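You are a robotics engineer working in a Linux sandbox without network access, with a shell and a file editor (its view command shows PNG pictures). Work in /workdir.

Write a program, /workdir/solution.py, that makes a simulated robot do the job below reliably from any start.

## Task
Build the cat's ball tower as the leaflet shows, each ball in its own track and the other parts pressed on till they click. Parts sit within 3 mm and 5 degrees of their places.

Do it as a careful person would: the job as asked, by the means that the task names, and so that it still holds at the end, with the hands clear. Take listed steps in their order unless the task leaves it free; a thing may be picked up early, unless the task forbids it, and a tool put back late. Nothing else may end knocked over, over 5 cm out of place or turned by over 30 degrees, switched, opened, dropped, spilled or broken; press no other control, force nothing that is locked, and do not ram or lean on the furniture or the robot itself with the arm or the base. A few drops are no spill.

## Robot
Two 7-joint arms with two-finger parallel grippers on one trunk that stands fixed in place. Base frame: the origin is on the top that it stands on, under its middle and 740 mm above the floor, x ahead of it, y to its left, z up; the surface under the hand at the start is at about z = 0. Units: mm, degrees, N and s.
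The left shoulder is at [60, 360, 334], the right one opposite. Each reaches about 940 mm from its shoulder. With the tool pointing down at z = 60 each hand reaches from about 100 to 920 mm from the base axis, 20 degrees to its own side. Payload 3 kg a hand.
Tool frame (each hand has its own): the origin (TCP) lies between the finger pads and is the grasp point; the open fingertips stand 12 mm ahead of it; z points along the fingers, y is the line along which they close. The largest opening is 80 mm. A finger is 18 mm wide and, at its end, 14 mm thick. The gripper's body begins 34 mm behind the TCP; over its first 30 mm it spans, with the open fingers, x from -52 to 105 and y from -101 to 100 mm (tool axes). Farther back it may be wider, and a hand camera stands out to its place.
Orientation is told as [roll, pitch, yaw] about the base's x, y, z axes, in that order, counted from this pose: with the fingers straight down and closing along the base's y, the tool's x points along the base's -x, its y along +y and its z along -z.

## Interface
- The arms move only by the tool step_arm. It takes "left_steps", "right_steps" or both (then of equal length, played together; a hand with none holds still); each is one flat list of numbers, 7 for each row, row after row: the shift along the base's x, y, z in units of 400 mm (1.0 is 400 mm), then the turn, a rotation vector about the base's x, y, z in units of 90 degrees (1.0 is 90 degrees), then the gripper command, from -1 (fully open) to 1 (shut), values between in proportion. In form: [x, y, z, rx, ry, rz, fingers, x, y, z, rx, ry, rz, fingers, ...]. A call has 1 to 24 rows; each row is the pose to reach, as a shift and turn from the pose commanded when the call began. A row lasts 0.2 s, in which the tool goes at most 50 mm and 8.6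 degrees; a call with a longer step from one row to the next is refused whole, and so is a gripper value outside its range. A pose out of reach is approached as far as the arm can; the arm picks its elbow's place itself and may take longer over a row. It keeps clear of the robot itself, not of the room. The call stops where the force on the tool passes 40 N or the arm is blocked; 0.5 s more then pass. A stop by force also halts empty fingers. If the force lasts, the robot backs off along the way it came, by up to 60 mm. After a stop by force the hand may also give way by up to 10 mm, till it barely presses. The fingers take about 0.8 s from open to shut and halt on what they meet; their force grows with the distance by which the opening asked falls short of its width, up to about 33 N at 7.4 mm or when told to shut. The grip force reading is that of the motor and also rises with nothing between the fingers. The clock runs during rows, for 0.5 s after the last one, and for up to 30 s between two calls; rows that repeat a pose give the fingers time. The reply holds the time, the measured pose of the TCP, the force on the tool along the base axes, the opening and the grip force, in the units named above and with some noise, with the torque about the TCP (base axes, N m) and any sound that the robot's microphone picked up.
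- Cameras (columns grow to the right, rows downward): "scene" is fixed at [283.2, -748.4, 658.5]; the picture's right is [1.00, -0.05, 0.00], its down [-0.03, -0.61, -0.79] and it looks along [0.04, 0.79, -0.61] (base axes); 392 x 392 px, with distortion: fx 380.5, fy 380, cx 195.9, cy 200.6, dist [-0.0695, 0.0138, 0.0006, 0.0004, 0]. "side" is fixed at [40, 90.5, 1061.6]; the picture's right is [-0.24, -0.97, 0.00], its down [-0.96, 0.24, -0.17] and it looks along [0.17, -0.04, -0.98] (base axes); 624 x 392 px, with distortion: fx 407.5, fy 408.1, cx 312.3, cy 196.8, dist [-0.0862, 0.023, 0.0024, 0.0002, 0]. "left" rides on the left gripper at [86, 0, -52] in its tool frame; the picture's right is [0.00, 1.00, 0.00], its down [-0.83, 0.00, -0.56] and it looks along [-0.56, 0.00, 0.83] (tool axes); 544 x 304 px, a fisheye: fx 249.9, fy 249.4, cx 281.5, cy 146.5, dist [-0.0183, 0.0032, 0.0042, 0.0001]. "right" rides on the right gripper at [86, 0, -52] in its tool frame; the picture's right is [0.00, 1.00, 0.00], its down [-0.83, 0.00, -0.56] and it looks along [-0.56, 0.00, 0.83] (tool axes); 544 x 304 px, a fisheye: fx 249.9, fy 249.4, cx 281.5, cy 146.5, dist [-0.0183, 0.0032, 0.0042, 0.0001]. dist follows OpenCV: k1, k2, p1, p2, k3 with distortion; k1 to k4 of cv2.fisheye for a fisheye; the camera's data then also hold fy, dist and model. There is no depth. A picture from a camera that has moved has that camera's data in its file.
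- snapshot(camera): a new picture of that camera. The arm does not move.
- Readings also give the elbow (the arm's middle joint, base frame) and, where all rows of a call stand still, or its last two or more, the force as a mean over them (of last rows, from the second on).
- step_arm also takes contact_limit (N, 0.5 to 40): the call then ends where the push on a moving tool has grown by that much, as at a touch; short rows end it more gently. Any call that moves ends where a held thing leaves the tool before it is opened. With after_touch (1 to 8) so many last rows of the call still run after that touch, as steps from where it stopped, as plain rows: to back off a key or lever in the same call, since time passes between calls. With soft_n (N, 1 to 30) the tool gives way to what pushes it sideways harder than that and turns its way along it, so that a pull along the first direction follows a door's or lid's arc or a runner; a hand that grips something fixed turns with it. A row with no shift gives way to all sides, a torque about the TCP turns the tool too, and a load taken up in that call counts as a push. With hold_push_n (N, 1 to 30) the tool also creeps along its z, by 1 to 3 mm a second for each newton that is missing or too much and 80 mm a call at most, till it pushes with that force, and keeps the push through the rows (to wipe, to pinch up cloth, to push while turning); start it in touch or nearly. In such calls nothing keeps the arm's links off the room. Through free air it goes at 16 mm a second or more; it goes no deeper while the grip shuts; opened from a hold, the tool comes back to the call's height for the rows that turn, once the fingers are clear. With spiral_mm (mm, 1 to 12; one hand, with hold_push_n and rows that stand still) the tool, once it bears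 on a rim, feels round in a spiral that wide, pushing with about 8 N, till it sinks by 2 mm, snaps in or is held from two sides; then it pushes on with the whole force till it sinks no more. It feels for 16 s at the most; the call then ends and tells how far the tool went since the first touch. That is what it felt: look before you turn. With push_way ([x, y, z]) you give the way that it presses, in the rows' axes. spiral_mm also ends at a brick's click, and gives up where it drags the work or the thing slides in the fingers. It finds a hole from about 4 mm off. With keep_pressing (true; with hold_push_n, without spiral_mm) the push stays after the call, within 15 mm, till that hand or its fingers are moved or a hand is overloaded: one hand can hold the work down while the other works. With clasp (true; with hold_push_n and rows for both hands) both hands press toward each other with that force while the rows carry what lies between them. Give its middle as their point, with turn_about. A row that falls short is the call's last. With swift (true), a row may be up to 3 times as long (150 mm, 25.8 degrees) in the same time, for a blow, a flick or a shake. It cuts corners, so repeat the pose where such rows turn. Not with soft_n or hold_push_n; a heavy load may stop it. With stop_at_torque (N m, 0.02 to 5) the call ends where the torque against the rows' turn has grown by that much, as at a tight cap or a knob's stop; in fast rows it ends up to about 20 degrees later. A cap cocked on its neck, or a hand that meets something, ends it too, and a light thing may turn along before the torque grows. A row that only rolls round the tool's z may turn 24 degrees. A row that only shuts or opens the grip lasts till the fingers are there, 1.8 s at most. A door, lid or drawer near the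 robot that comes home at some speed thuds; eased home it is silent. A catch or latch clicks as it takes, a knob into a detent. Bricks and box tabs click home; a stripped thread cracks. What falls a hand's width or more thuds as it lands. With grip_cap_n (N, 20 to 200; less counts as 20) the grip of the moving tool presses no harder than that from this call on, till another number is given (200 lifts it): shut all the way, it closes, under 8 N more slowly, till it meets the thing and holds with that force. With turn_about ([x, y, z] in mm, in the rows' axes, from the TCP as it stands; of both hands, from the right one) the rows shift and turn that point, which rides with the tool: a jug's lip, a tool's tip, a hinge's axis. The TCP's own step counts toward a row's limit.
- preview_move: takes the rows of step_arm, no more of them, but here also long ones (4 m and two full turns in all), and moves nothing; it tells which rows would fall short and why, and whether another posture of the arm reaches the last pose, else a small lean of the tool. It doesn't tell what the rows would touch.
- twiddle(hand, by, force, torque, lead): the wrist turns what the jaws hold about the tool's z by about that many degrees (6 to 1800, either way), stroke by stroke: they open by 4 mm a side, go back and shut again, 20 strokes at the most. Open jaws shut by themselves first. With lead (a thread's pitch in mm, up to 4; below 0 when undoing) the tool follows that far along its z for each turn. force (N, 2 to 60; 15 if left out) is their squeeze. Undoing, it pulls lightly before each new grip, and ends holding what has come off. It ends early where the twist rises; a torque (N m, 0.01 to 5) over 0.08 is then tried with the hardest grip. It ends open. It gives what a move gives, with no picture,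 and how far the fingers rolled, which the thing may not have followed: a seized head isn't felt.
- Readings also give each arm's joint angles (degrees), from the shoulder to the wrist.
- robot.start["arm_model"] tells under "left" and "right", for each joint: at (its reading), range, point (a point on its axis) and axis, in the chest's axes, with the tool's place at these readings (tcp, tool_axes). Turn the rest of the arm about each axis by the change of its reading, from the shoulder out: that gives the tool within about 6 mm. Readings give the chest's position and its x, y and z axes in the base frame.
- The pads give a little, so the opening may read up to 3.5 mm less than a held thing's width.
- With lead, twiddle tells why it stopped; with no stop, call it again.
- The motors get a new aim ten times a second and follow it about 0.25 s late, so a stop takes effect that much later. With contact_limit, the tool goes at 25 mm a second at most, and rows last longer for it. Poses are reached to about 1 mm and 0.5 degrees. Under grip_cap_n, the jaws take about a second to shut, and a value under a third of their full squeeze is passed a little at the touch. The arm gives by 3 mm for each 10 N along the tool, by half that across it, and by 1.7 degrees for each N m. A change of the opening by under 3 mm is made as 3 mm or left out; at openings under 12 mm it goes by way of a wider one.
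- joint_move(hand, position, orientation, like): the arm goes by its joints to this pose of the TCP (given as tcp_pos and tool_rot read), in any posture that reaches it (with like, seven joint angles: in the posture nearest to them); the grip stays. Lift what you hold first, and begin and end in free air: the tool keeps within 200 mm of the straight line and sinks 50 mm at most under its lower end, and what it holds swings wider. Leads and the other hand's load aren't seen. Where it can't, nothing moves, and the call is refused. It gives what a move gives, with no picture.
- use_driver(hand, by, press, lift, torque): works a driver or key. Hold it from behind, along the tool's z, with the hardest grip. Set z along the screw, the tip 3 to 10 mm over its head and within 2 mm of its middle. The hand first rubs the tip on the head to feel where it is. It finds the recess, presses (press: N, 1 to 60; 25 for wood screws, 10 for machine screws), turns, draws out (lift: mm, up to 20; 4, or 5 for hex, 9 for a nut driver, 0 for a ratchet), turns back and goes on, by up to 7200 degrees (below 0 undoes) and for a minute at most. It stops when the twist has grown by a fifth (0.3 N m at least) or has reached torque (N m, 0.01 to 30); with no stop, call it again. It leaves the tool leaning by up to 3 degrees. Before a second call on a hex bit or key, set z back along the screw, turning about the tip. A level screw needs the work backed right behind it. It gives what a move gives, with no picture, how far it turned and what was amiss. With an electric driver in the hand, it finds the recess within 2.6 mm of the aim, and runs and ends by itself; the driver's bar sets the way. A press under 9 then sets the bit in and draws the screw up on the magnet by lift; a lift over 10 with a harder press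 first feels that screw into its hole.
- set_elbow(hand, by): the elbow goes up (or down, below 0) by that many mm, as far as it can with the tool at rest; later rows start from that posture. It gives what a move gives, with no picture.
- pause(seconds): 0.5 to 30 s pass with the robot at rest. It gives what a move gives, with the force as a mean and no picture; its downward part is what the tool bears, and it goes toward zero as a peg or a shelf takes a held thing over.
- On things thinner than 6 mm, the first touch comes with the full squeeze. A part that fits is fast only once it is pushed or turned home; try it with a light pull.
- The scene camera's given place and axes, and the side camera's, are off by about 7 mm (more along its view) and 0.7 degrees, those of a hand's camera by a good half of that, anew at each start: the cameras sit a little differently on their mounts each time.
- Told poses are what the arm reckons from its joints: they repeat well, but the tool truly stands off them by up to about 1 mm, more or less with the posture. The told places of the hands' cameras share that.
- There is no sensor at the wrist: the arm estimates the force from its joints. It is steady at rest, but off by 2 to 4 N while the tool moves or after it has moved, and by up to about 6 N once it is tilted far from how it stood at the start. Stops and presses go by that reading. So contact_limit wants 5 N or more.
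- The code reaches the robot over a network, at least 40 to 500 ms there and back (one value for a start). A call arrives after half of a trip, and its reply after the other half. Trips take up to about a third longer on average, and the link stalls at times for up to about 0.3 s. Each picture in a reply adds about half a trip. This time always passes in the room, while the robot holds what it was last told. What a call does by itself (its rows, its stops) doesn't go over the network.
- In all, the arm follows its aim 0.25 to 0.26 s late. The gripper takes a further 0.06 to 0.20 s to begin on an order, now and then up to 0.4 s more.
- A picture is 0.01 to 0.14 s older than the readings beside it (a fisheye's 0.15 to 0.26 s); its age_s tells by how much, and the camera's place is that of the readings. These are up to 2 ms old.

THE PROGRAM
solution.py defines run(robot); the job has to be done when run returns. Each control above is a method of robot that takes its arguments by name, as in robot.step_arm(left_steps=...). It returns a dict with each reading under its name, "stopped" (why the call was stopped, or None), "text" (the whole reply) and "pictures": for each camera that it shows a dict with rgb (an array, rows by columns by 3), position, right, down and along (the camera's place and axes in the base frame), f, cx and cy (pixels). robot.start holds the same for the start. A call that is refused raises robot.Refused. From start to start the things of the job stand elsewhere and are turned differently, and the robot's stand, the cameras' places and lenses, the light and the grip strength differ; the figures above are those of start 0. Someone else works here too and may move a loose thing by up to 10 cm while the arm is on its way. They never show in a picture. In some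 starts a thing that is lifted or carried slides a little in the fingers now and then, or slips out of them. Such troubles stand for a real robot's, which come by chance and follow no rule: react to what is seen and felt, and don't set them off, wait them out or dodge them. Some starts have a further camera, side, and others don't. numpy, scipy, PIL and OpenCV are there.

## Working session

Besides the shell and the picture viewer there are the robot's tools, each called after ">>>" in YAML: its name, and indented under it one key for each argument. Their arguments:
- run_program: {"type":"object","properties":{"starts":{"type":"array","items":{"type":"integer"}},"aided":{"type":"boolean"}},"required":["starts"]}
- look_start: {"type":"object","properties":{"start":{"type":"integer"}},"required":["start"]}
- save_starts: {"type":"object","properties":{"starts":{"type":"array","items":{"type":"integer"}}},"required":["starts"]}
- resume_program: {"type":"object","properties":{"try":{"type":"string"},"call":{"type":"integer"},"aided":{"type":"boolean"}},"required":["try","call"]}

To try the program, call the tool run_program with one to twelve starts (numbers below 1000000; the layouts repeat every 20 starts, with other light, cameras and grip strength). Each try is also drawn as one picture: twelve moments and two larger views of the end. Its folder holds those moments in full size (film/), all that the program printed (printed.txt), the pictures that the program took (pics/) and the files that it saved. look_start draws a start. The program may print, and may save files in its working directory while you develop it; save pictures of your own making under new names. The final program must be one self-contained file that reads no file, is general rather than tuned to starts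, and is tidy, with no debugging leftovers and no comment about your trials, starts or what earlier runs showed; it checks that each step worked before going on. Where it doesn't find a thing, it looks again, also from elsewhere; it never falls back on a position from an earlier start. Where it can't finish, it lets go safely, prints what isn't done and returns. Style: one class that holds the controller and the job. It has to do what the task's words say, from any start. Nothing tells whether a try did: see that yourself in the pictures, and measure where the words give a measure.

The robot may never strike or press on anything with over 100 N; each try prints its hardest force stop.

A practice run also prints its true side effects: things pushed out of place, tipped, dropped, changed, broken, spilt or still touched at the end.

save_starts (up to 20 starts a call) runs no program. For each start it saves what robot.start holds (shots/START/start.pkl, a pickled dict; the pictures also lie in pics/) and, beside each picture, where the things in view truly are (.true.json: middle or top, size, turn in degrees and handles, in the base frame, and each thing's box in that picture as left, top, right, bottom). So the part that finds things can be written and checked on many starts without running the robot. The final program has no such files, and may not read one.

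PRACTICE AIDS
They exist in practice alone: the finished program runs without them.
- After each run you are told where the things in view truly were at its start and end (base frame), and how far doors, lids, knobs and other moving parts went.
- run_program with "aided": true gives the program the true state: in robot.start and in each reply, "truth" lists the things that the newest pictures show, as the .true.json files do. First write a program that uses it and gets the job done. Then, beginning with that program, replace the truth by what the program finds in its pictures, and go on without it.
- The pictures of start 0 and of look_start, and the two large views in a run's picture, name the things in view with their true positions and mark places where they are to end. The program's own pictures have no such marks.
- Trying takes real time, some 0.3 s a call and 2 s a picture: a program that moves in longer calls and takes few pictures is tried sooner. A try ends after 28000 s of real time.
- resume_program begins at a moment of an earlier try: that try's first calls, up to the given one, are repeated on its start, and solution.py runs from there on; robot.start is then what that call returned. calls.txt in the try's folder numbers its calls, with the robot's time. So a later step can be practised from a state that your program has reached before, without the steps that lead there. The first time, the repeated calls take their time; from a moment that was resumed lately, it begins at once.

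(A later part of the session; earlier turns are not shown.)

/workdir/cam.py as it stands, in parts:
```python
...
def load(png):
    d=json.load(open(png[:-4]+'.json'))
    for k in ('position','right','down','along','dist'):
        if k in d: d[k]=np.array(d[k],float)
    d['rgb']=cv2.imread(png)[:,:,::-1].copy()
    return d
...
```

>>> run_program:
  starts: [80,81,82,83,84,85,86,87,88,89]

```text
start 80: the program ran to its end; ended at 463 s after 276 calls; force stops 0; side effects: none; picture: runs/063_start80/film.png
truly, at the start (base frame, mm): cat tower base middle [239.0, 24.0, 34.0], turned 101.0 degrees; track ball middle [193.0, 322.0, 22.0], turned -90.0 degrees; track ball middle [193.0, 247.0, 22.0], turned -90.0 degrees; track ball middle [193.0, 397.0, 22.0], turned -90.0 degrees; middle ball track middle [348.0, 332.0, 32.0], turned -90.0 degrees; upper ball track middle [377.0, -297.0, 32.0], turned -88.0 degrees; tower roof middle [226.0, -213.0, 22.0], turned -88.0 degrees; spring stalk middle [215.0, -347.0, 58.0], turned -88.0 degrees; felt pompom middle [409.0, -52.0, 17.0], turned 160.0 degrees; cat tower leaflet middle [586.0, 60.0, 133.0], turned -91.0 degrees; second cat tower tray middle [308.0, -259.0, 9.0], turned -88.0 degrees; blue t-shirt middle [299.0, 555.0, 39.0], its own corners (two of the hem, then the upper outer ends) [[303.0, 478.0, 7.0], [272.0, 561.0, 2.0], [399.0, 575.0, 1.0], [227.0, 499.0, 3.0]], the middle of its top edge [374.0, 616.0, 7.0], 15% lying open; first cat tower tray middle [298.0, 312.0, 6.0], turned -90.0 degrees
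truly, at the end (base frame, mm): cat tower base middle [176.0, 7.0, 34.0], turned 99.0 degrees; track ball middle [121.0, 66.0, 33.0], turned -109.0 degrees; track ball middle [176.0, 72.0, 77.0], turned -169.0 degrees; track ball middle [177.0, 61.0, 121.0], turned 171.0 degrees; middle ball track middle [176.0, 7.0, 84.0], turned -121.0 degrees; upper ball track middle [176.0, 7.0, 128.0], turned -43.0 degrees; tower roof middle [176.0, 7.0, 162.0], turned -74.0 degrees; spring stalk middle [176.0, 7.0, 220.0], turned -54.0 degrees; felt pompom middle [176.0, 7.0, 277.0], turned -169.0 degrees; blue t-shirt middle [299.0, 555.0, 39.0], its own corners (two of the hem, then the upper outer ends) [[303.0, 478.0, 7.0], [272.0, 561.0, 2.0], [399.0, 575.0, 1.0], [227.0, 499.0, 3.0]], the middle of its top edge [374.0, 616.0, 7.0], 15% lying open; first cat tower tray middle [298.0, 312.0, 6.0], turned -90.0 degrees; second cat tower tray middle [308.0, -259.0, 9.0], turned -88.0 degrees
adding the red part: the red part slipped out of the fingers
The tower is built.

start 81: the program ran to its end; ended at 411 s after 247 calls; force stops 0; side effects: none; picture: runs/063_start81/film.png
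truly, at the start (base frame, mm): cat tower base middle [365.0, -33.0, 34.0], turned -87.0 degrees; track ball middle [295.0, 268.0, 22.0], turned -95.0 degrees; track ball middle [288.0, 193.0, 22.0], turned -95.0 degrees; track ball middle [301.0, 343.0, 22.0], turned -95.0 degrees; middle ball track middle [450.0, 265.0, 32.0], turned -95.0 degrees; upper ball track middle [469.0, -381.0, 32.0], turned -88.0 degrees; tower roof middle [318.0, -299.0, 22.0], turned -88.0 degrees; spring stalk middle [308.0, -433.0, 58.0], turned -88.0 degrees; felt pompom middle [530.0, -114.0, 17.0], turned 11.0 degrees; cat tower leaflet middle [685.0, -30.0, 133.0], turned -91.0 degrees; first cat tower tray middle [398.0, 249.0, 6.0], turned -95.0 degrees; second cat tower tray middle [400.0, -344.0, 9.0], turned -88.0 degrees; blue t-shirt middle [399.0, 505.0, 39.0], its own corners (two of the hem, then the upper outer ends) [[403.0, 428.0, 7.0], [372.0, 511.0, 2.0], [499.0, 525.0, 1.0], [327.0, 449.0, 3.0]], the middle of its top edge [474.0, 566.0, 7.0], 15% lying open
truly, at the end (base frame, mm): cat tower base middle [365.0, -32.0, 34.0], turned -87.0 degrees; track ball middle [298.0, 7.0, 33.0], turned -81.0 degrees; track ball middle [308.0, 1.0, 77.0], turned -110.0 degrees; track ball middle [319.0, -5.0, 121.0], turned -37.0 degrees; middle ball track middle [365.0, -32.0, 84.0], turned -125.0 degrees; upper ball track middle [365.0, -32.0, 128.0], turned -57.0 degrees; tower roof middle [365.0, -32.0, 162.0], turned -58.0 degrees; spring stalk middle [365.0, -32.0, 220.0], turned -43.0 degrees; felt pompom middle [365.0, -32.0, 277.0], turned 26.0 degrees; blue t-shirt middle [399.0, 505.0, 39.0], its own corners (two of the hem, then the upper outer ends)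 [[403.0, 428.0, 7.0], [372.0, 511.0, 2.0], [499.0, 525.0, 1.0], [327.0, 449.0, 3.0]], the middle of its top edge [474.0, 566.0, 7.0], 15% lying open; second cat tower tray middle [400.0, -344.0, 9.0], turned -88.0 degrees; first cat tower tray middle [398.0, 249.0, 6.0], turned -95.0 degrees
The tower is built.

start 82: the program ran to its end; ended at 429 s after 269 calls; force stops 0; side effects: none; picture: runs/063_start82/film.png
truly, at the start (base frame, mm): cat tower base middle [392.0, -75.0, 34.0], turned -172.0 degrees; track ball middle [287.0, 232.0, 22.0], turned -91.0 degrees; track ball middle [286.0, 157.0, 22.0], turned -91.0 degrees; track ball middle [288.0, 307.0, 22.0], turned -91.0 degrees; middle ball track middle [442.0, 239.0, 32.0], turned -91.0 degrees; upper ball track middle [466.0, -405.0, 32.0], turned -86.0 degrees; tower roof middle [312.0, -328.0, 22.0], turned -86.0 degrees; spring stalk middle [307.0, -461.0, 58.0], turned -86.0 degrees; felt pompom middle [518.0, -271.0, 21.0], turned 34.0 degrees; cat tower leaflet middle [688.0, -83.0, 133.0], turned -91.0 degrees; second cat tower tray middle [395.0, -370.0, 9.0], turned -86.0 degrees; first cat tower tray middle [392.0, 220.0, 6.0], turned -91.0 degrees
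truly, at the end (base frame, mm): cat tower base middle [392.0, -75.0, 34.0], turned -172.0 degrees; track ball middle [324.0, -36.0, 33.0], turned -91.0 degrees; track ball middle [335.0, -42.0, 77.0], turned -106.0 degrees; track ball middle [346.0, -48.0, 121.0], turned -66.0 degrees; middle ball track middle [392.0, -75.0, 84.0], turned -107.0 degrees; upper ball track middle [392.0, -75.0, 128.0], turned -71.0 degrees; tower roof middle [392.0, -75.0, 162.0], turned -66.0 degrees; spring stalk middle [392.0, -75.0, 220.0], turned -55.0 degrees; felt pompom middle [392.0, -75.0, 277.0], turned 3.0 degrees; blue t-shirt middle [399.0, 455.0, 39.0], its own corners (two of the hem, then the upper outer ends) [[403.0, 378.0, 7.0], [372.0, 461.0, 2.0], [499.0, 475.0, 1.0], [327.0, 399.0, 3.0]], the middle of its top edge [474.0, 516.0, 7.0], 15% lying open; second cat tower tray middle [395.0, -370.0, 9.0], turned -86.0 degrees; first cat tower tray middle [392.0, 220.0, 6.0], turned -91.0 degrees
The tower is built.

start 83: the program ran to its end; ended at 404 s after 268 calls; force stops 0; side effects: none; picture: runs/063_start83/film.png
truly, at the start (base frame, mm): cat tower base middle [353.0, -83.0, 34.0], turned 91.0 degrees; track ball middle [235.0, 211.0, 22.0], turned -85.0 degrees; track ball middle [242.0, 136.0, 22.0], turned -85.0 degrees; track ball middle [229.0, 286.0, 22.0], turned -85.0 degrees; middle ball track middle [389.0, 234.0, 32.0], turned -85.0 degrees; upper ball track middle [422.0, -445.0, 32.0], turned -84.0 degrees; tower roof middle [265.0, -373.0, 22.0], turned -84.0 degrees; spring stalk middle [264.0, -507.0, 58.0], turned -84.0 degrees; felt pompom middle [479.0, -304.0, 21.0], turned -104.0 degrees; cat tower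 leaflet middle [638.0, -49.0, 133.0], turned -90.0 degrees; second cat tower tray middle [350.0, -413.0, 9.0], turned -84.0 degrees; first cat tower tray middle [341.0, 210.0, 6.0], turned -85.0 degrees
truly, at the end (base frame, mm): cat tower base middle [353.0, -82.0, 34.0], turned 92.0 degrees; track ball middle [286.0, -44.0, 33.0], turned -86.0 degrees; track ball middle [299.0, -47.0, 77.0], turned -84.0 degrees; track ball middle [307.0, -56.0, 121.0], turned -76.0 degrees; middle ball track middle [353.0, -82.0, 84.0], turned -100.0 degrees; upper ball track middle [353.0, -82.0, 128.0], turned -69.0 degrees; tower roof middle [353.0, -82.0, 162.0], turned -69.0 degrees; spring stalk middle [353.0, -82.0, 220.0], turned -54.0 degrees; felt pompom middle [353.0, -82.0, 277.0], turned -12.0 degrees; blue t-shirt middle [349.0, 456.0, 39.0], its own corners (two of the hem, then the upper outer ends) [[353.0, 378.0, 7.0], [322.0, 461.0, 2.0], [448.0, 475.0, 1.0], [277.0, 399.0, 3.0]], the middle of its top edge [424.0, 516.0, 7.0], 15% lying open; second cat tower tray middle [349.0, -406.0, 9.0], turned -84.0 degrees; first cat tower tray middle [341.0, 210.0, 6.0], turned -85.0 degrees
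The tower is built.

start 84: the program ran to its end; ended at 689 s after 431 calls; force stops 0; side effects: none; picture: runs/063_start84/film.png
truly, at the start (base frame, mm): cat tower base middle [273.0, 0.0, 34.0], turned 163.0 degrees; track ball middle [198.0, 307.0, 22.0], turned -92.0 degrees; track ball middle [196.0, 232.0, 22.0], turned -92.0 degrees; track ball middle [200.0, 382.0, 22.0], turned -92.0 degrees; middle ball track middle [353.0, 313.0, 32.0], turned -92.0 degrees; upper ball track middle [363.0, -353.0, 32.0], turned -92.0 degrees; tower roof middle [217.0, -260.0, 22.0], turned -92.0 degrees; spring stalk middle [198.0, -392.0, 58.0], turned -92.0 degrees; felt pompom middle [452.0, 45.0, 17.0], turned -175.0 degrees; cat tower leaflet middle [592.0, 21.0, 133.0], turned -90.0 degrees; first cat tower tray middle [303.0, 295.0, 6.0], turned -92.0 degrees; blue t-shirt middle [299.0, 555.0, 39.0], its own corners (two of the hem, then the upper outer ends) [[303.0, 478.0, 7.0], [272.0, 561.0, 2.0], [399.0, 575.0, 1.0], [227.0, 499.0, 3.0]], the middle of its top edge [374.0, 616.0, 7.0], 15% lying open
truly, at the end (base frame, mm): cat tower base middle [273.0, 0.0, 34.0], turned 163.0 degrees; track ball middle [206.0, 40.0, 33.0], turned -83.0 degrees; track ball middle [217.0, 33.0, 77.0], turned -109.0 degrees; track ball middle [227.0, 27.0, 121.0], turned -131.0 degrees; middle ball track middle [273.0, 0.0, 84.0], turned -122.0 degrees; upper ball track middle [273.0, 0.0, 128.0], turned -62.0 degrees; tower roof middle [273.0, 0.0, 162.0], turned -77.0 degrees; spring stalk middle [273.0, 0.0, 220.0], turned -62.0 degrees; felt pompom middle [273.0, 0.0, 277.0], turned -3.0 degrees; blue t-shirt middle [299.0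, 555.0, 39.0], its own corners (two of the hem, then the upper outer ends) [[303.0, 478.0, 7.0], [272.0, 561.0, 2.0], [399.0, 575.0, 1.0], [227.0, 499.0, 3.0]], the middle of its top edge [374.0, 616.0, 7.0], 15% lying open; second cat tower tray middle [296.0, -310.0, 9.0], turned -92.0 degrees; first cat tower tray middle [303.0, 295.0, 6.0], turned -92.0 degrees
moving the pompom aside: the pompom part has moved
adding the pompom part: the pompom part has moved
adding the pompom part: the pompom didn't find the stalk's tip
The tower is built.

start 85: the program ran to its end; ended at 406 s after 253 calls; force stops 0; side effects: none; picture: runs/063_start85/film.png
truly, at the start (base frame, mm): cat tower base middle [272.0, -30.0, 34.0], turned -87.0 degrees; track ball middle [189.0, 262.0, 22.0], turned -91.0 degrees; track ball middle [188.0, 187.0, 22.0], turned -91.0 degrees; track ball middle [190.0, 337.0, 22.0], turned -91.0 degrees; middle ball track middle [344.0, 270.0, 32.0], turned -91.0 degrees; upper ball track middle [368.0, -365.0, 32.0], turned -85.0 degrees; tower roof middle [212.0, -291.0, 22.0], turned -85.0 degrees; spring stalk middle [210.0, -425.0, 58.0], turned -85.0 degrees; felt pompom middle [272.0, -181.0, 17.0], turned 1.0 degrees; cat tower leaflet middle [587.0, -8.0, 133.0], turned -89.0 degrees; first cat tower tray middle [294.0, 250.0, 6.0], turned -91.0 degrees; second cat tower tray middle [296.0, -332.0, 9.0], turned -85.0 degrees; blue t-shirt middle [299.0, 505.0, 39.0], its own corners (two of the hem, then the upper outer ends) [[303.0, 428.0, 7.0], [272.0, 511.0, 2.0], [399.0, 525.0, 1.0], [227.0, 449.0, 3.0]], the middle of its top edge [374.0, 566.0, 7.0], 15% lying open
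truly, at the end (base frame, mm): cat tower base middle [272.0, -29.0, 34.0], turned -87.0 degrees; track ball middle [206.0, 11.0, 33.0], turned -83.0 degrees; track ball middle [216.0, 3.0, 77.0], turned -94.0 degrees; track ball middle [226.0, -2.0, 121.0], turned -100.0 degrees; middle ball track middle [272.0, -29.0, 84.0], turned -106.0 degrees; upper ball track middle [272.0, -29.0, 128.0], turned -55.0 degrees; tower roof middle [272.0, -29.0, 162.0], turned -70.0 degrees; spring stalk middle [272.0, -29.0, 220.0], turned -36.0 degrees; felt pompom middle [272.0, -29.0, 277.0], turned -60.0 degrees; blue t-shirt middle [299.0, 505.0, 39.0], its own corners (two of the hem, then the upper outer ends) [[303.0, 428.0, 7.0], [272.0, 511.0, 2.0], [399.0, 525.0, 1.0], [227.0, 449.0, 3.0]], the middle of its top edge [374.0, 566.0, 7.0], 15% lying open; second cat tower tray middle [296.0, -332.0, 9.0], turned -85.0 degrees; first cat tower tray middle [294.0, 250.0, 6.0], turned -91.0 degrees
The tower is built.

start 86: the program ran to its end; ended at 447 s after 248 calls; force stops 0; side effects: none; picture: runs/063_start86/film.png
truly, at the start (base frame, mm): cat tower base middle [268.0, -45.0, 34.0], turned 160.0 degrees; track ball middle [245.0, 278.0, 22.0], turned -95.0 degrees; track ball middle [238.0, 203.0, 22.0], turned -95.0 degrees; track ball middle [252.0, 353.0, 22.0], turned -95.0 degrees; middle ball track middle [400.0, 274.0, 32.0], turned -95.0 degrees; upper ball track middle [418.0, -375.0, 32.0], turned -90.0 degrees; tower roof middle [270.0, -287.0, 22.0], turned -90.0 degrees; spring stalk middle [255.0, -420.0, 58.0], turned -90.0 degrees; felt pompom middle [421.0, -233.0, 21.0], turned -80.0 degrees; second cat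 tower tray middle [350.0, -335.0, 9.0], turned -90.0 degrees; cat tower leaflet middle [635.0, -40.0, 133.0], turned -90.0 degrees; first cat tower tray middle [349.0, 258.0, 6.0], turned -95.0 degrees
truly, at the end (base frame, mm): cat tower base middle [267.0, -45.0, 34.0], turned 160.0 degrees; track ball middle [200.0, -6.0, 33.0], turned -83.0 degrees; track ball middle [211.0, -12.0, 77.0], turned -110.0 degrees; track ball middle [221.0, -19.0, 121.0], turned -162.0 degrees; middle ball track middle [267.0, -45.0, 84.0], turned -125.0 degrees; upper ball track middle [267.0, -45.0, 128.0], turned -60.0 degrees; tower roof middle [267.0, -45.0, 162.0], turned -75.0 degrees; spring stalk middle [267.0, -45.0, 220.0], turned -45.0 degrees; felt pompom middle [267.0, -45.0, 277.0], turned -126.0 degrees; blue t-shirt middle [349.0, 506.0, 39.0], its own corners (two of the hem, then the upper outer ends) [[353.0, 428.0, 7.0], [322.0, 511.0, 2.0], [448.0, 525.0, 1.0], [277.0, 449.0, 3.0]], the middle of its top edge [424.0, 566.0, 7.0], 15% lying open; second cat tower tray middle [350.0, -335.0, 9.0], turned -90.0 degrees; first cat tower tray middle [349.0, 259.0, 6.0], turned -95.0 degrees
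The tower is built.

start 87: the program ran to its end; ended at 379 s after 249 calls; force stops 0; side effects: none; picture: runs/063_start87/film.png
truly, at the start (base frame, mm): cat tower base middle [370.0, 10.0, 34.0], turned -90.0 degrees; track ball middle [289.0, 280.0, 22.0], turned -91.0 degrees; track ball middle [287.0, 205.0, 22.0], turned -91.0 degrees; track ball middle [290.0, 355.0, 22.0], turned -91.0 degrees; middle ball track middle [444.0, 287.0, 32.0], turned -91.0 degrees; upper ball track middle [466.0, -361.0, 32.0], turned -92.0 degrees; tower roof middle [320.0, -269.0, 22.0], turned -92.0 degrees; spring stalk middle [301.0, -401.0, 58.0], turned -92.0 degrees; felt pompom middle [463.0, -137.0, 17.0], turned -146.0 degrees; first cat tower tray middle [393.0, 268.0, 6.0], turned -91.0 degrees; cat tower leaflet middle [684.0, -27.0, 133.0], turned -90.0 degrees; blue t-shirt middle [399.0, 555.0, 39.0], its own corners (two of the hem, then the upper outer ends) [[403.0, 478.0, 7.0], [372.0, 561.0, 2.0], [499.0, 575.0, 1.0], [327.0, 499.0, 3.0]], the middle of its top edge [474.0, 616.0, 7.0], 15% lying open; second cat tower tray middle [399.0, -319.0, 9.0], turned -92.0 degrees
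truly, at the end (base frame, mm): cat tower base middle [370.0, 10.0, 34.0], turned -90.0 degrees; track ball middle [302.0, 50.0, 33.0], turned -121.0 degrees; track ball middle [313.0, 43.0, 77.0], turned -105.0 degrees; track ball middle [324.0, 38.0, 121.0], turned -164.0 degrees; middle ball track middle [370.0, 10.0, 84.0], turned -121.0 degrees; upper ball track middle [370.0, 10.0, 128.0], turned -61.0 degrees; tower roof middle [370.0, 10.0, 162.0], turned -77.0 degrees; spring stalk middle [370.0, 10.0, 220.0], turned -62.0 degrees; felt pompom middle [370.0, 10.0, 277.0], turned 153.0 degrees; blue t-shirt middle [399.0, 555.0, 39.0], its own corners (two of the hem, then the upper outer ends) [[403.0, 478.0, 7.0], [372.0, 561.0, 2.0], [499.0, 575.0, 1.0], [327.0, 499.0, 3.0]], the middle of its top edge [474.0, 616.0, 7.0], 15% lying open; second cat tower tray middle [399.0, -319.0, 9.0], turned -92.0 degrees; first cat tower tray middle [393.0, 268.0, 6.0], turned -91.0 degrees
The tower is built.

start 88: the program ran to its end; ended at 461 s after 265 calls; force stops 0; side effects: none; picture: runs/063_start88/film.png
truly, at the start (base frame, mm): cat tower base middle [393.0, 11.0, 34.0], turned 93.0 degrees; track ball middle [293.0, 320.0, 22.0], turned -97.0 degrees; track ball middle [284.0, 245.0, 22.0], turned -97.0 degrees; track ball middle [301.0, 394.0, 22.0], turned -97.0 degrees; middle ball track middle [448.0, 312.0, 32.0], turned -97.0 degrees; upper ball track middle [460.0, -321.0, 32.0], turned -94.0 degrees; tower roof middle [319.0, -222.0, 22.0], turned -94.0 degrees; spring stalk middle [294.0, -354.0, 58.0], turned -94.0 degrees; felt pompom middle [432.0, -200.0, 21.0], turned 43.0 degrees; cat tower leaflet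 middle [686.0, 0.0, 133.0], turned -90.0 degrees; first cat tower tray middle [396.0, 298.0, 6.0], turned -97.0 degrees; second cat tower tray middle [395.0, -276.0, 9.0], turned -94.0 degrees; blue t-shirt middle [399.0, 555.0, 39.0], its own corners (two of the hem, then the upper outer ends) [[403.0, 478.0, 7.0], [372.0, 561.0, 2.0], [499.0, 575.0, 1.0], [327.0, 499.0, 3.0]], the middle of its top edge [474.0, 616.0, 7.0], 15% lying open
truly, at the end (base frame, mm): cat tower base middle [392.0, 12.0, 34.0], turned 94.0 degrees; track ball middle [325.0, 51.0, 33.0], turned -83.0 degrees; track ball middle [335.0, 44.0, 77.0], turned -112.0 degrees; track ball middle [343.0, 39.0, 121.0], turned -98.0 degrees; middle ball track middle [392.0, 12.0, 84.0], turned -127.0 degrees; upper ball track middle [392.0, 12.0, 128.0], turned -64.0 degrees; tower roof middle [392.0, 12.0, 162.0], turned -79.0 degrees; spring stalk middle [392.0, 12.0, 220.0], turned -65.0 degrees; felt pompom middle [392.0, 12.0, 277.0], turned 58.0 degrees; blue t-shirt middle [399.0, 555.0, 39.0], its own corners (two of the hem, then the upper outer ends) [[403.0, 478.0, 7.0], [372.0, 561.0, 2.0], [499.0, 575.0, 1.0], [327.0, 499.0, 3.0]], the middle of its top edge [474.0, 616.0, 7.0], 15% lying open; first cat tower tray middle [396.0, 298.0, 6.0], turned -97.0 degrees; second cat tower tray middle [395.0, -276.0, 9.0], turned -94.0 degrees
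The tower is built.

start 89: the program ran to its end; ended at 457 s after 248 calls; force stops 0; side effects: none; picture: runs/063_start89/film.png
truly, at the start (base frame, mm): cat tower base middle [326.0, 21.0, 34.0], turned 89.0 degrees; track ball middle [289.0, 305.0, 22.0], turned -87.0 degrees; track ball middle [293.0, 230.0, 22.0], turned -87.0 degrees; track ball middle [285.0, 380.0, 22.0], turned -87.0 degrees; middle ball track middle [443.0, 323.0, 32.0], turned -87.0 degrees; upper ball track middle [440.0, -361.0, 32.0], turned -85.0 degrees; tower roof middle [285.0, -286.0, 22.0], turned -85.0 degrees; spring stalk middle [282.0, -420.0, 58.0], turned -85.0 degrees; felt pompom middle [488.0, -87.0, 17.0], turned 102.0 degrees; cat tower leaflet middle [665.0, -86.0, 133.0], turned -87.0 degrees; first cat tower tray middle [394.0, 301.0, 6.0], turned -87.0 degrees; blue t-shirt middle [399.0, 556.0, 39.0], its own corners (two of the hem, then the upper outer ends) [[403.0, 478.0, 7.0], [372.0, 561.0, 2.0], [498.0, 575.0, 1.0], [327.0, 499.0, 3.0]], the middle of its top edge [474.0, 616.0, 7.0], 15% lying open
truly, at the end (base frame, mm): cat tower base middle [326.0, 21.0, 34.0], turned 89.0 degrees; track ball middle [259.0, 59.0, 33.0], turned -89.0 degrees; track ball middle [270.0, 54.0, 77.0], turned -102.0 degrees; track ball middle [280.0, 48.0, 121.0], turned -96.0 degrees; middle ball track middle [326.0, 21.0, 84.0], turned -117.0 degrees; upper ball track middle [326.0, 21.0, 128.0], turned -55.0 degrees; tower roof middle [326.0, 21.0, 162.0], turned -70.0 degrees; spring stalk middle [326.0, 21.0, 220.0], turned -40.0 degrees; felt pompom middle [326.0, 21.0, 277.0], turned 116.0 degrees; blue t-shirt middle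 [399.0, 556.0, 39.0], its own corners (two of the hem, then the upper outer ends) [[403.0, 478.0, 7.0], [372.0, 561.0, 2.0], [498.0, 575.0, 1.0], [327.0, 499.0, 3.0]], the middle of its top edge [474.0, 616.0, 7.0], 15% lying open; second cat tower tray middle [369.0, -327.0, 9.0], turned -85.0 degrees; first cat tower tray middle [395.0, 301.0, 6.0], turned -87.0 degrees
The tower is built.
```

View /workdir/runs/063_start80/film.png

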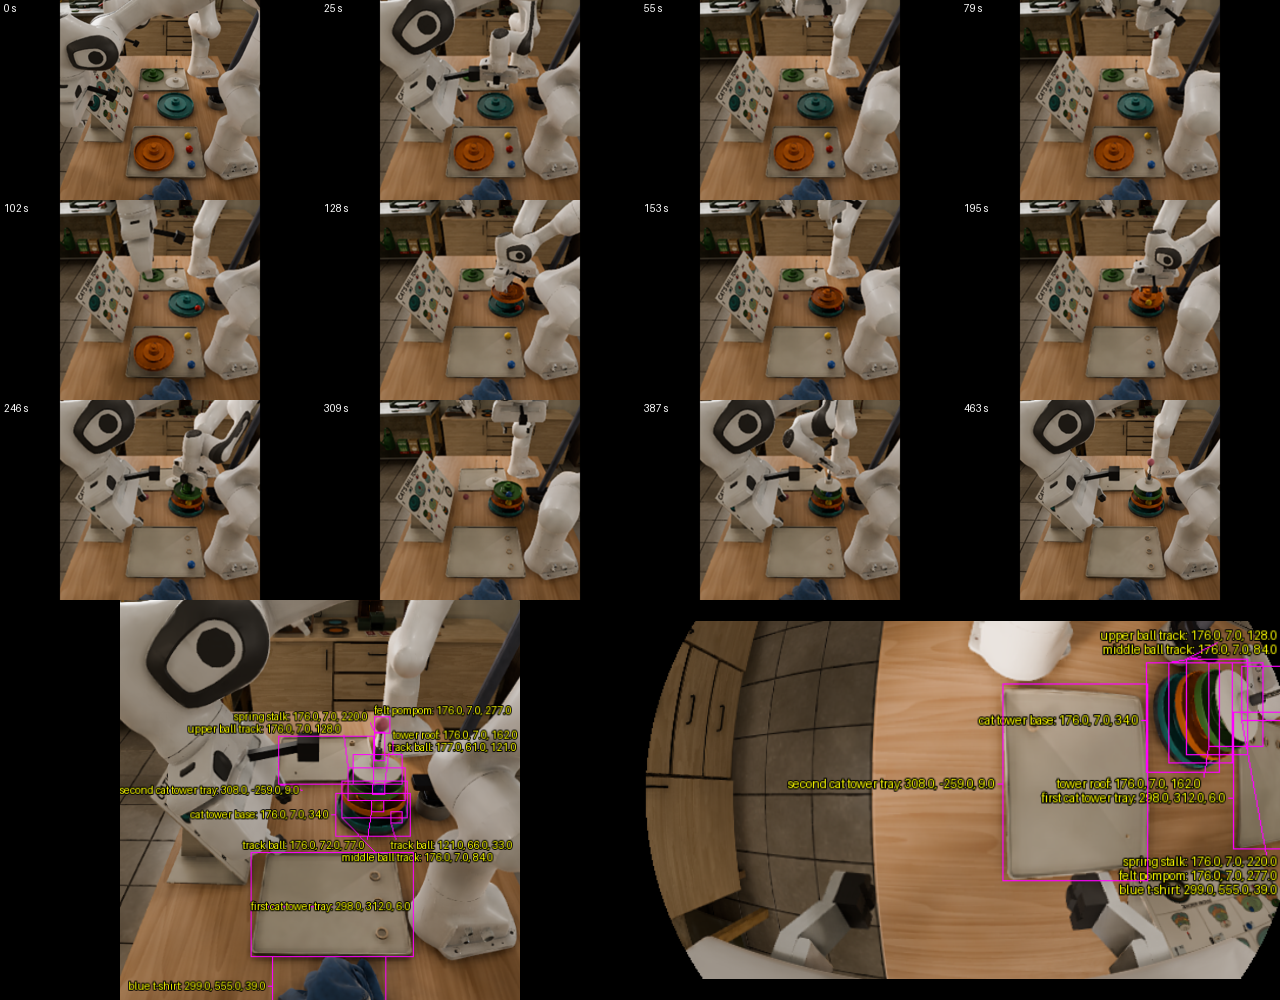

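View /workdir/runs/063_start84/film.png

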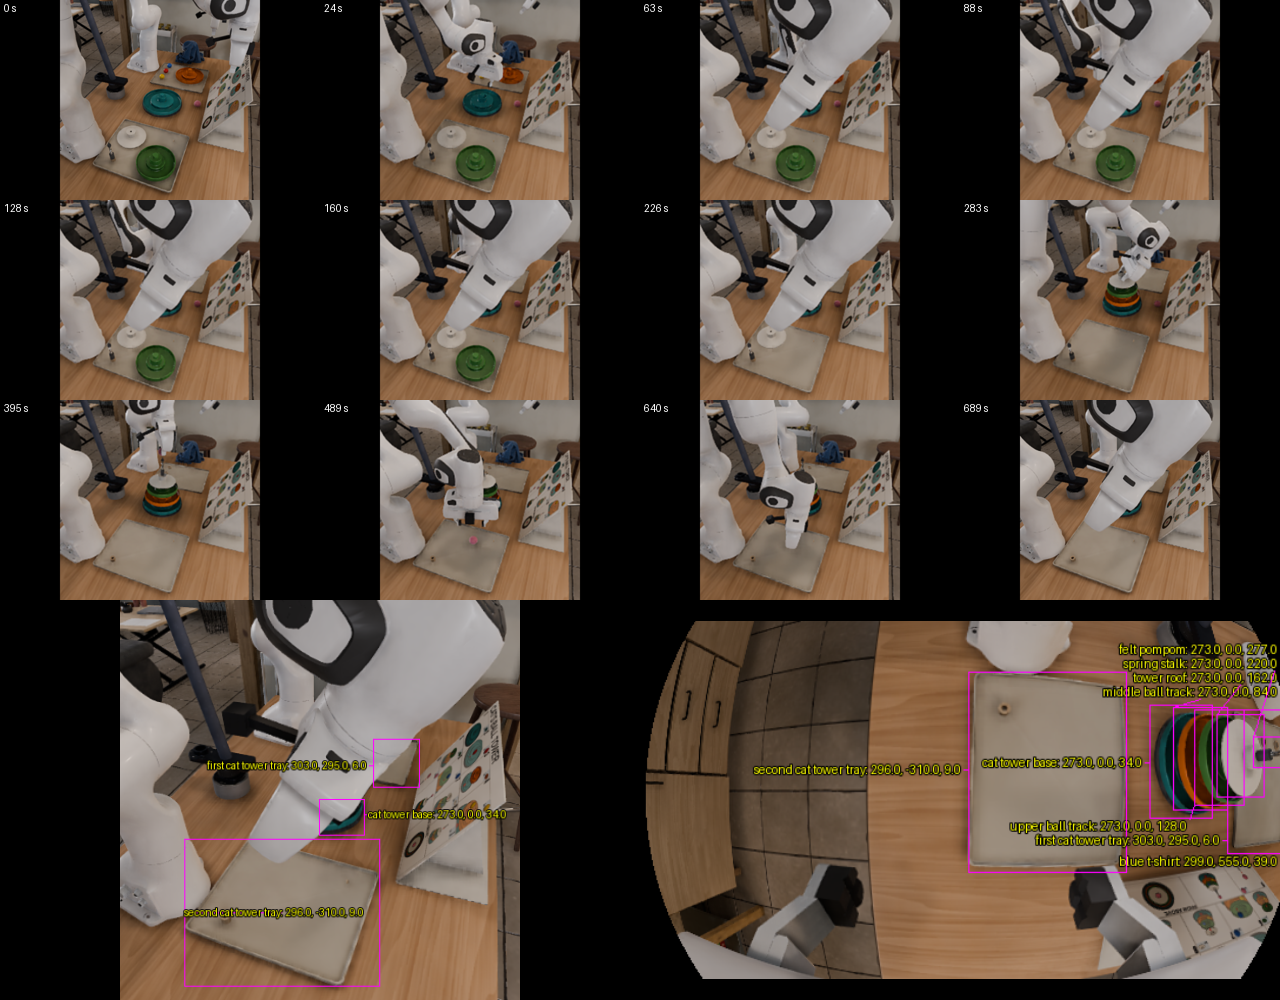

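```bash
cd /workdir && ls runs/063_start80 runs/063_start80/film && ls runs/063_start80/pics | grep png | head -60 | tr '\n' ' '; head -70 runs/063_start80/calls.txt | cut -c1-140
```

```text
runs/063_start80:
calls.txt
film
film.png
pics
printed.txt
solution.py

runs/063_start80/film:
00_0s.png
01_25s.png
02_55s.png
03_79s.png
04_102s.png
05_128s.png
06_153s.png
07_195s.png
08_246s.png
09_309s.png
10_387s.png
11_463s.png
000_left.png 000_right.png 000_scene.png 000_side.png 006_left.png 009_right.png 016_right.png 020_right.png 026_left.png 030_left.png 043_left.png 045_left.png 059_left.png 063_left.png 069_left.png 077_left.png 079_left.png 093_left.png 094_right.png 108_left.png 115_left.png 117_left.png 129_left.png 138_left.png 147_right.png 151_right.png 153_right.png 165_right.png 166_left.png 179_right.png 189_left.png 191_left.png 203_left.png 211_left.png 219_right.png 223_right.png 225_right.png 235_right.png 236_left.png 248_right.png 252_right.png 255_right.png 264_right.png 276_right.png 280_right.png 283_right.png 294_right.png 299_right.png 314_right.png 1 1.6 s step_arm
2 3.6 s step_arm
3 3.7 s preview_move
4 6.1 s step_arm
5 6.2 s snapshot
6 6.4 s preview_move
7 9.1 s step_arm
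8 9.2 s snapshot
9 14.4 s preview_move
10 16.4 s step_arm
11 16.7 s preview_move
12 19.9 s step_arm
13 20.0 s snapshot
14 20.5 s preview_move
15 25.3 s step_arm
16 25.4 s snapshot
17 26.6 s preview_move
18 30.4 s step_arm
19 30.6 s preview_move
20 34.2 s step_arm
21 34.3 s snapshot
22 34.8 s preview_move
23 39.6 s step_arm
24 39.8 s snapshot
25 47.8 s step_arm
26 48.6 s preview_move
27 49.5 s preview_move
28 50.3 s preview_move
29 51.2 s preview_move
30 52.0 s preview_move
31 54.8 s step_arm
32 57.8 s step_arm
33 60.6 s step_arm
34 60.7 s snapshot
35 62.9 s step_arm
36 63.0 s snapshot
37 64.2 s step_arm
38 66.4 s step_arm
39 68.0 s step_arm
40 69.7 s step_arm
41 71.7 s step_arm
42 71.9 s preview_move
43 75.8 s step_arm
44 78.5 s step_arm
45 81.6 s step_arm
46 83.2 s step_arm
47 83.3 s snapshot
48 83.8 s preview_move
49 85.6 s step_arm
50 85.7 s snapshot
51 86.4 s preview_move
52 89.0 s step_arm
53 90.6 s step_arm
54 93.2 s step_arm
55 93.4 s snapshot
56 95.9 s step_arm
57 96.1 s preview_move
58 98.7 s step_arm
59 101.7 s step_arm
60 104.3 s step_arm
61 104.4 s snapshot
62 106.8 s step_arm
63 106.9 s snapshot
64 108.1 s step_arm
65 111.0 s step_arm
66 112.8 s step_arm
67 114.5 s step_arm
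68 116.5 s step_arm
69 117.4 s preview_move
70 121.2 s step_arm
```

```bash
cd /workdir && python3 - <<'E'
from PIL import Image, ImageDraw
import json
d='runs/063_start80/pics/'
names=['030_left','043_left','045_left','059_left','063_left','069_left']
W=Image.new('RGB',(544*2,304*3))
for i,n in enumerate(names):
    im=Image.open(d+n+'.png').convert('RGB'); ImageDraw.Draw(im).text((5,5),n,fill='yellow'); W.paste(im,((i%2)*544,(i//2)*304))
    j=json.load(open(d+n+'.json')); print(n,[round(x) for x in j['position']])
W.save('v/s80.png')
E
```

```text
030_left [226, 104, 207]
043_left [174, 333, 230]
045_left [174, 333, 159]
059_left [121, 144, 178]
063_left [169, 65, 209]
069_left [105, 48, 210]
```

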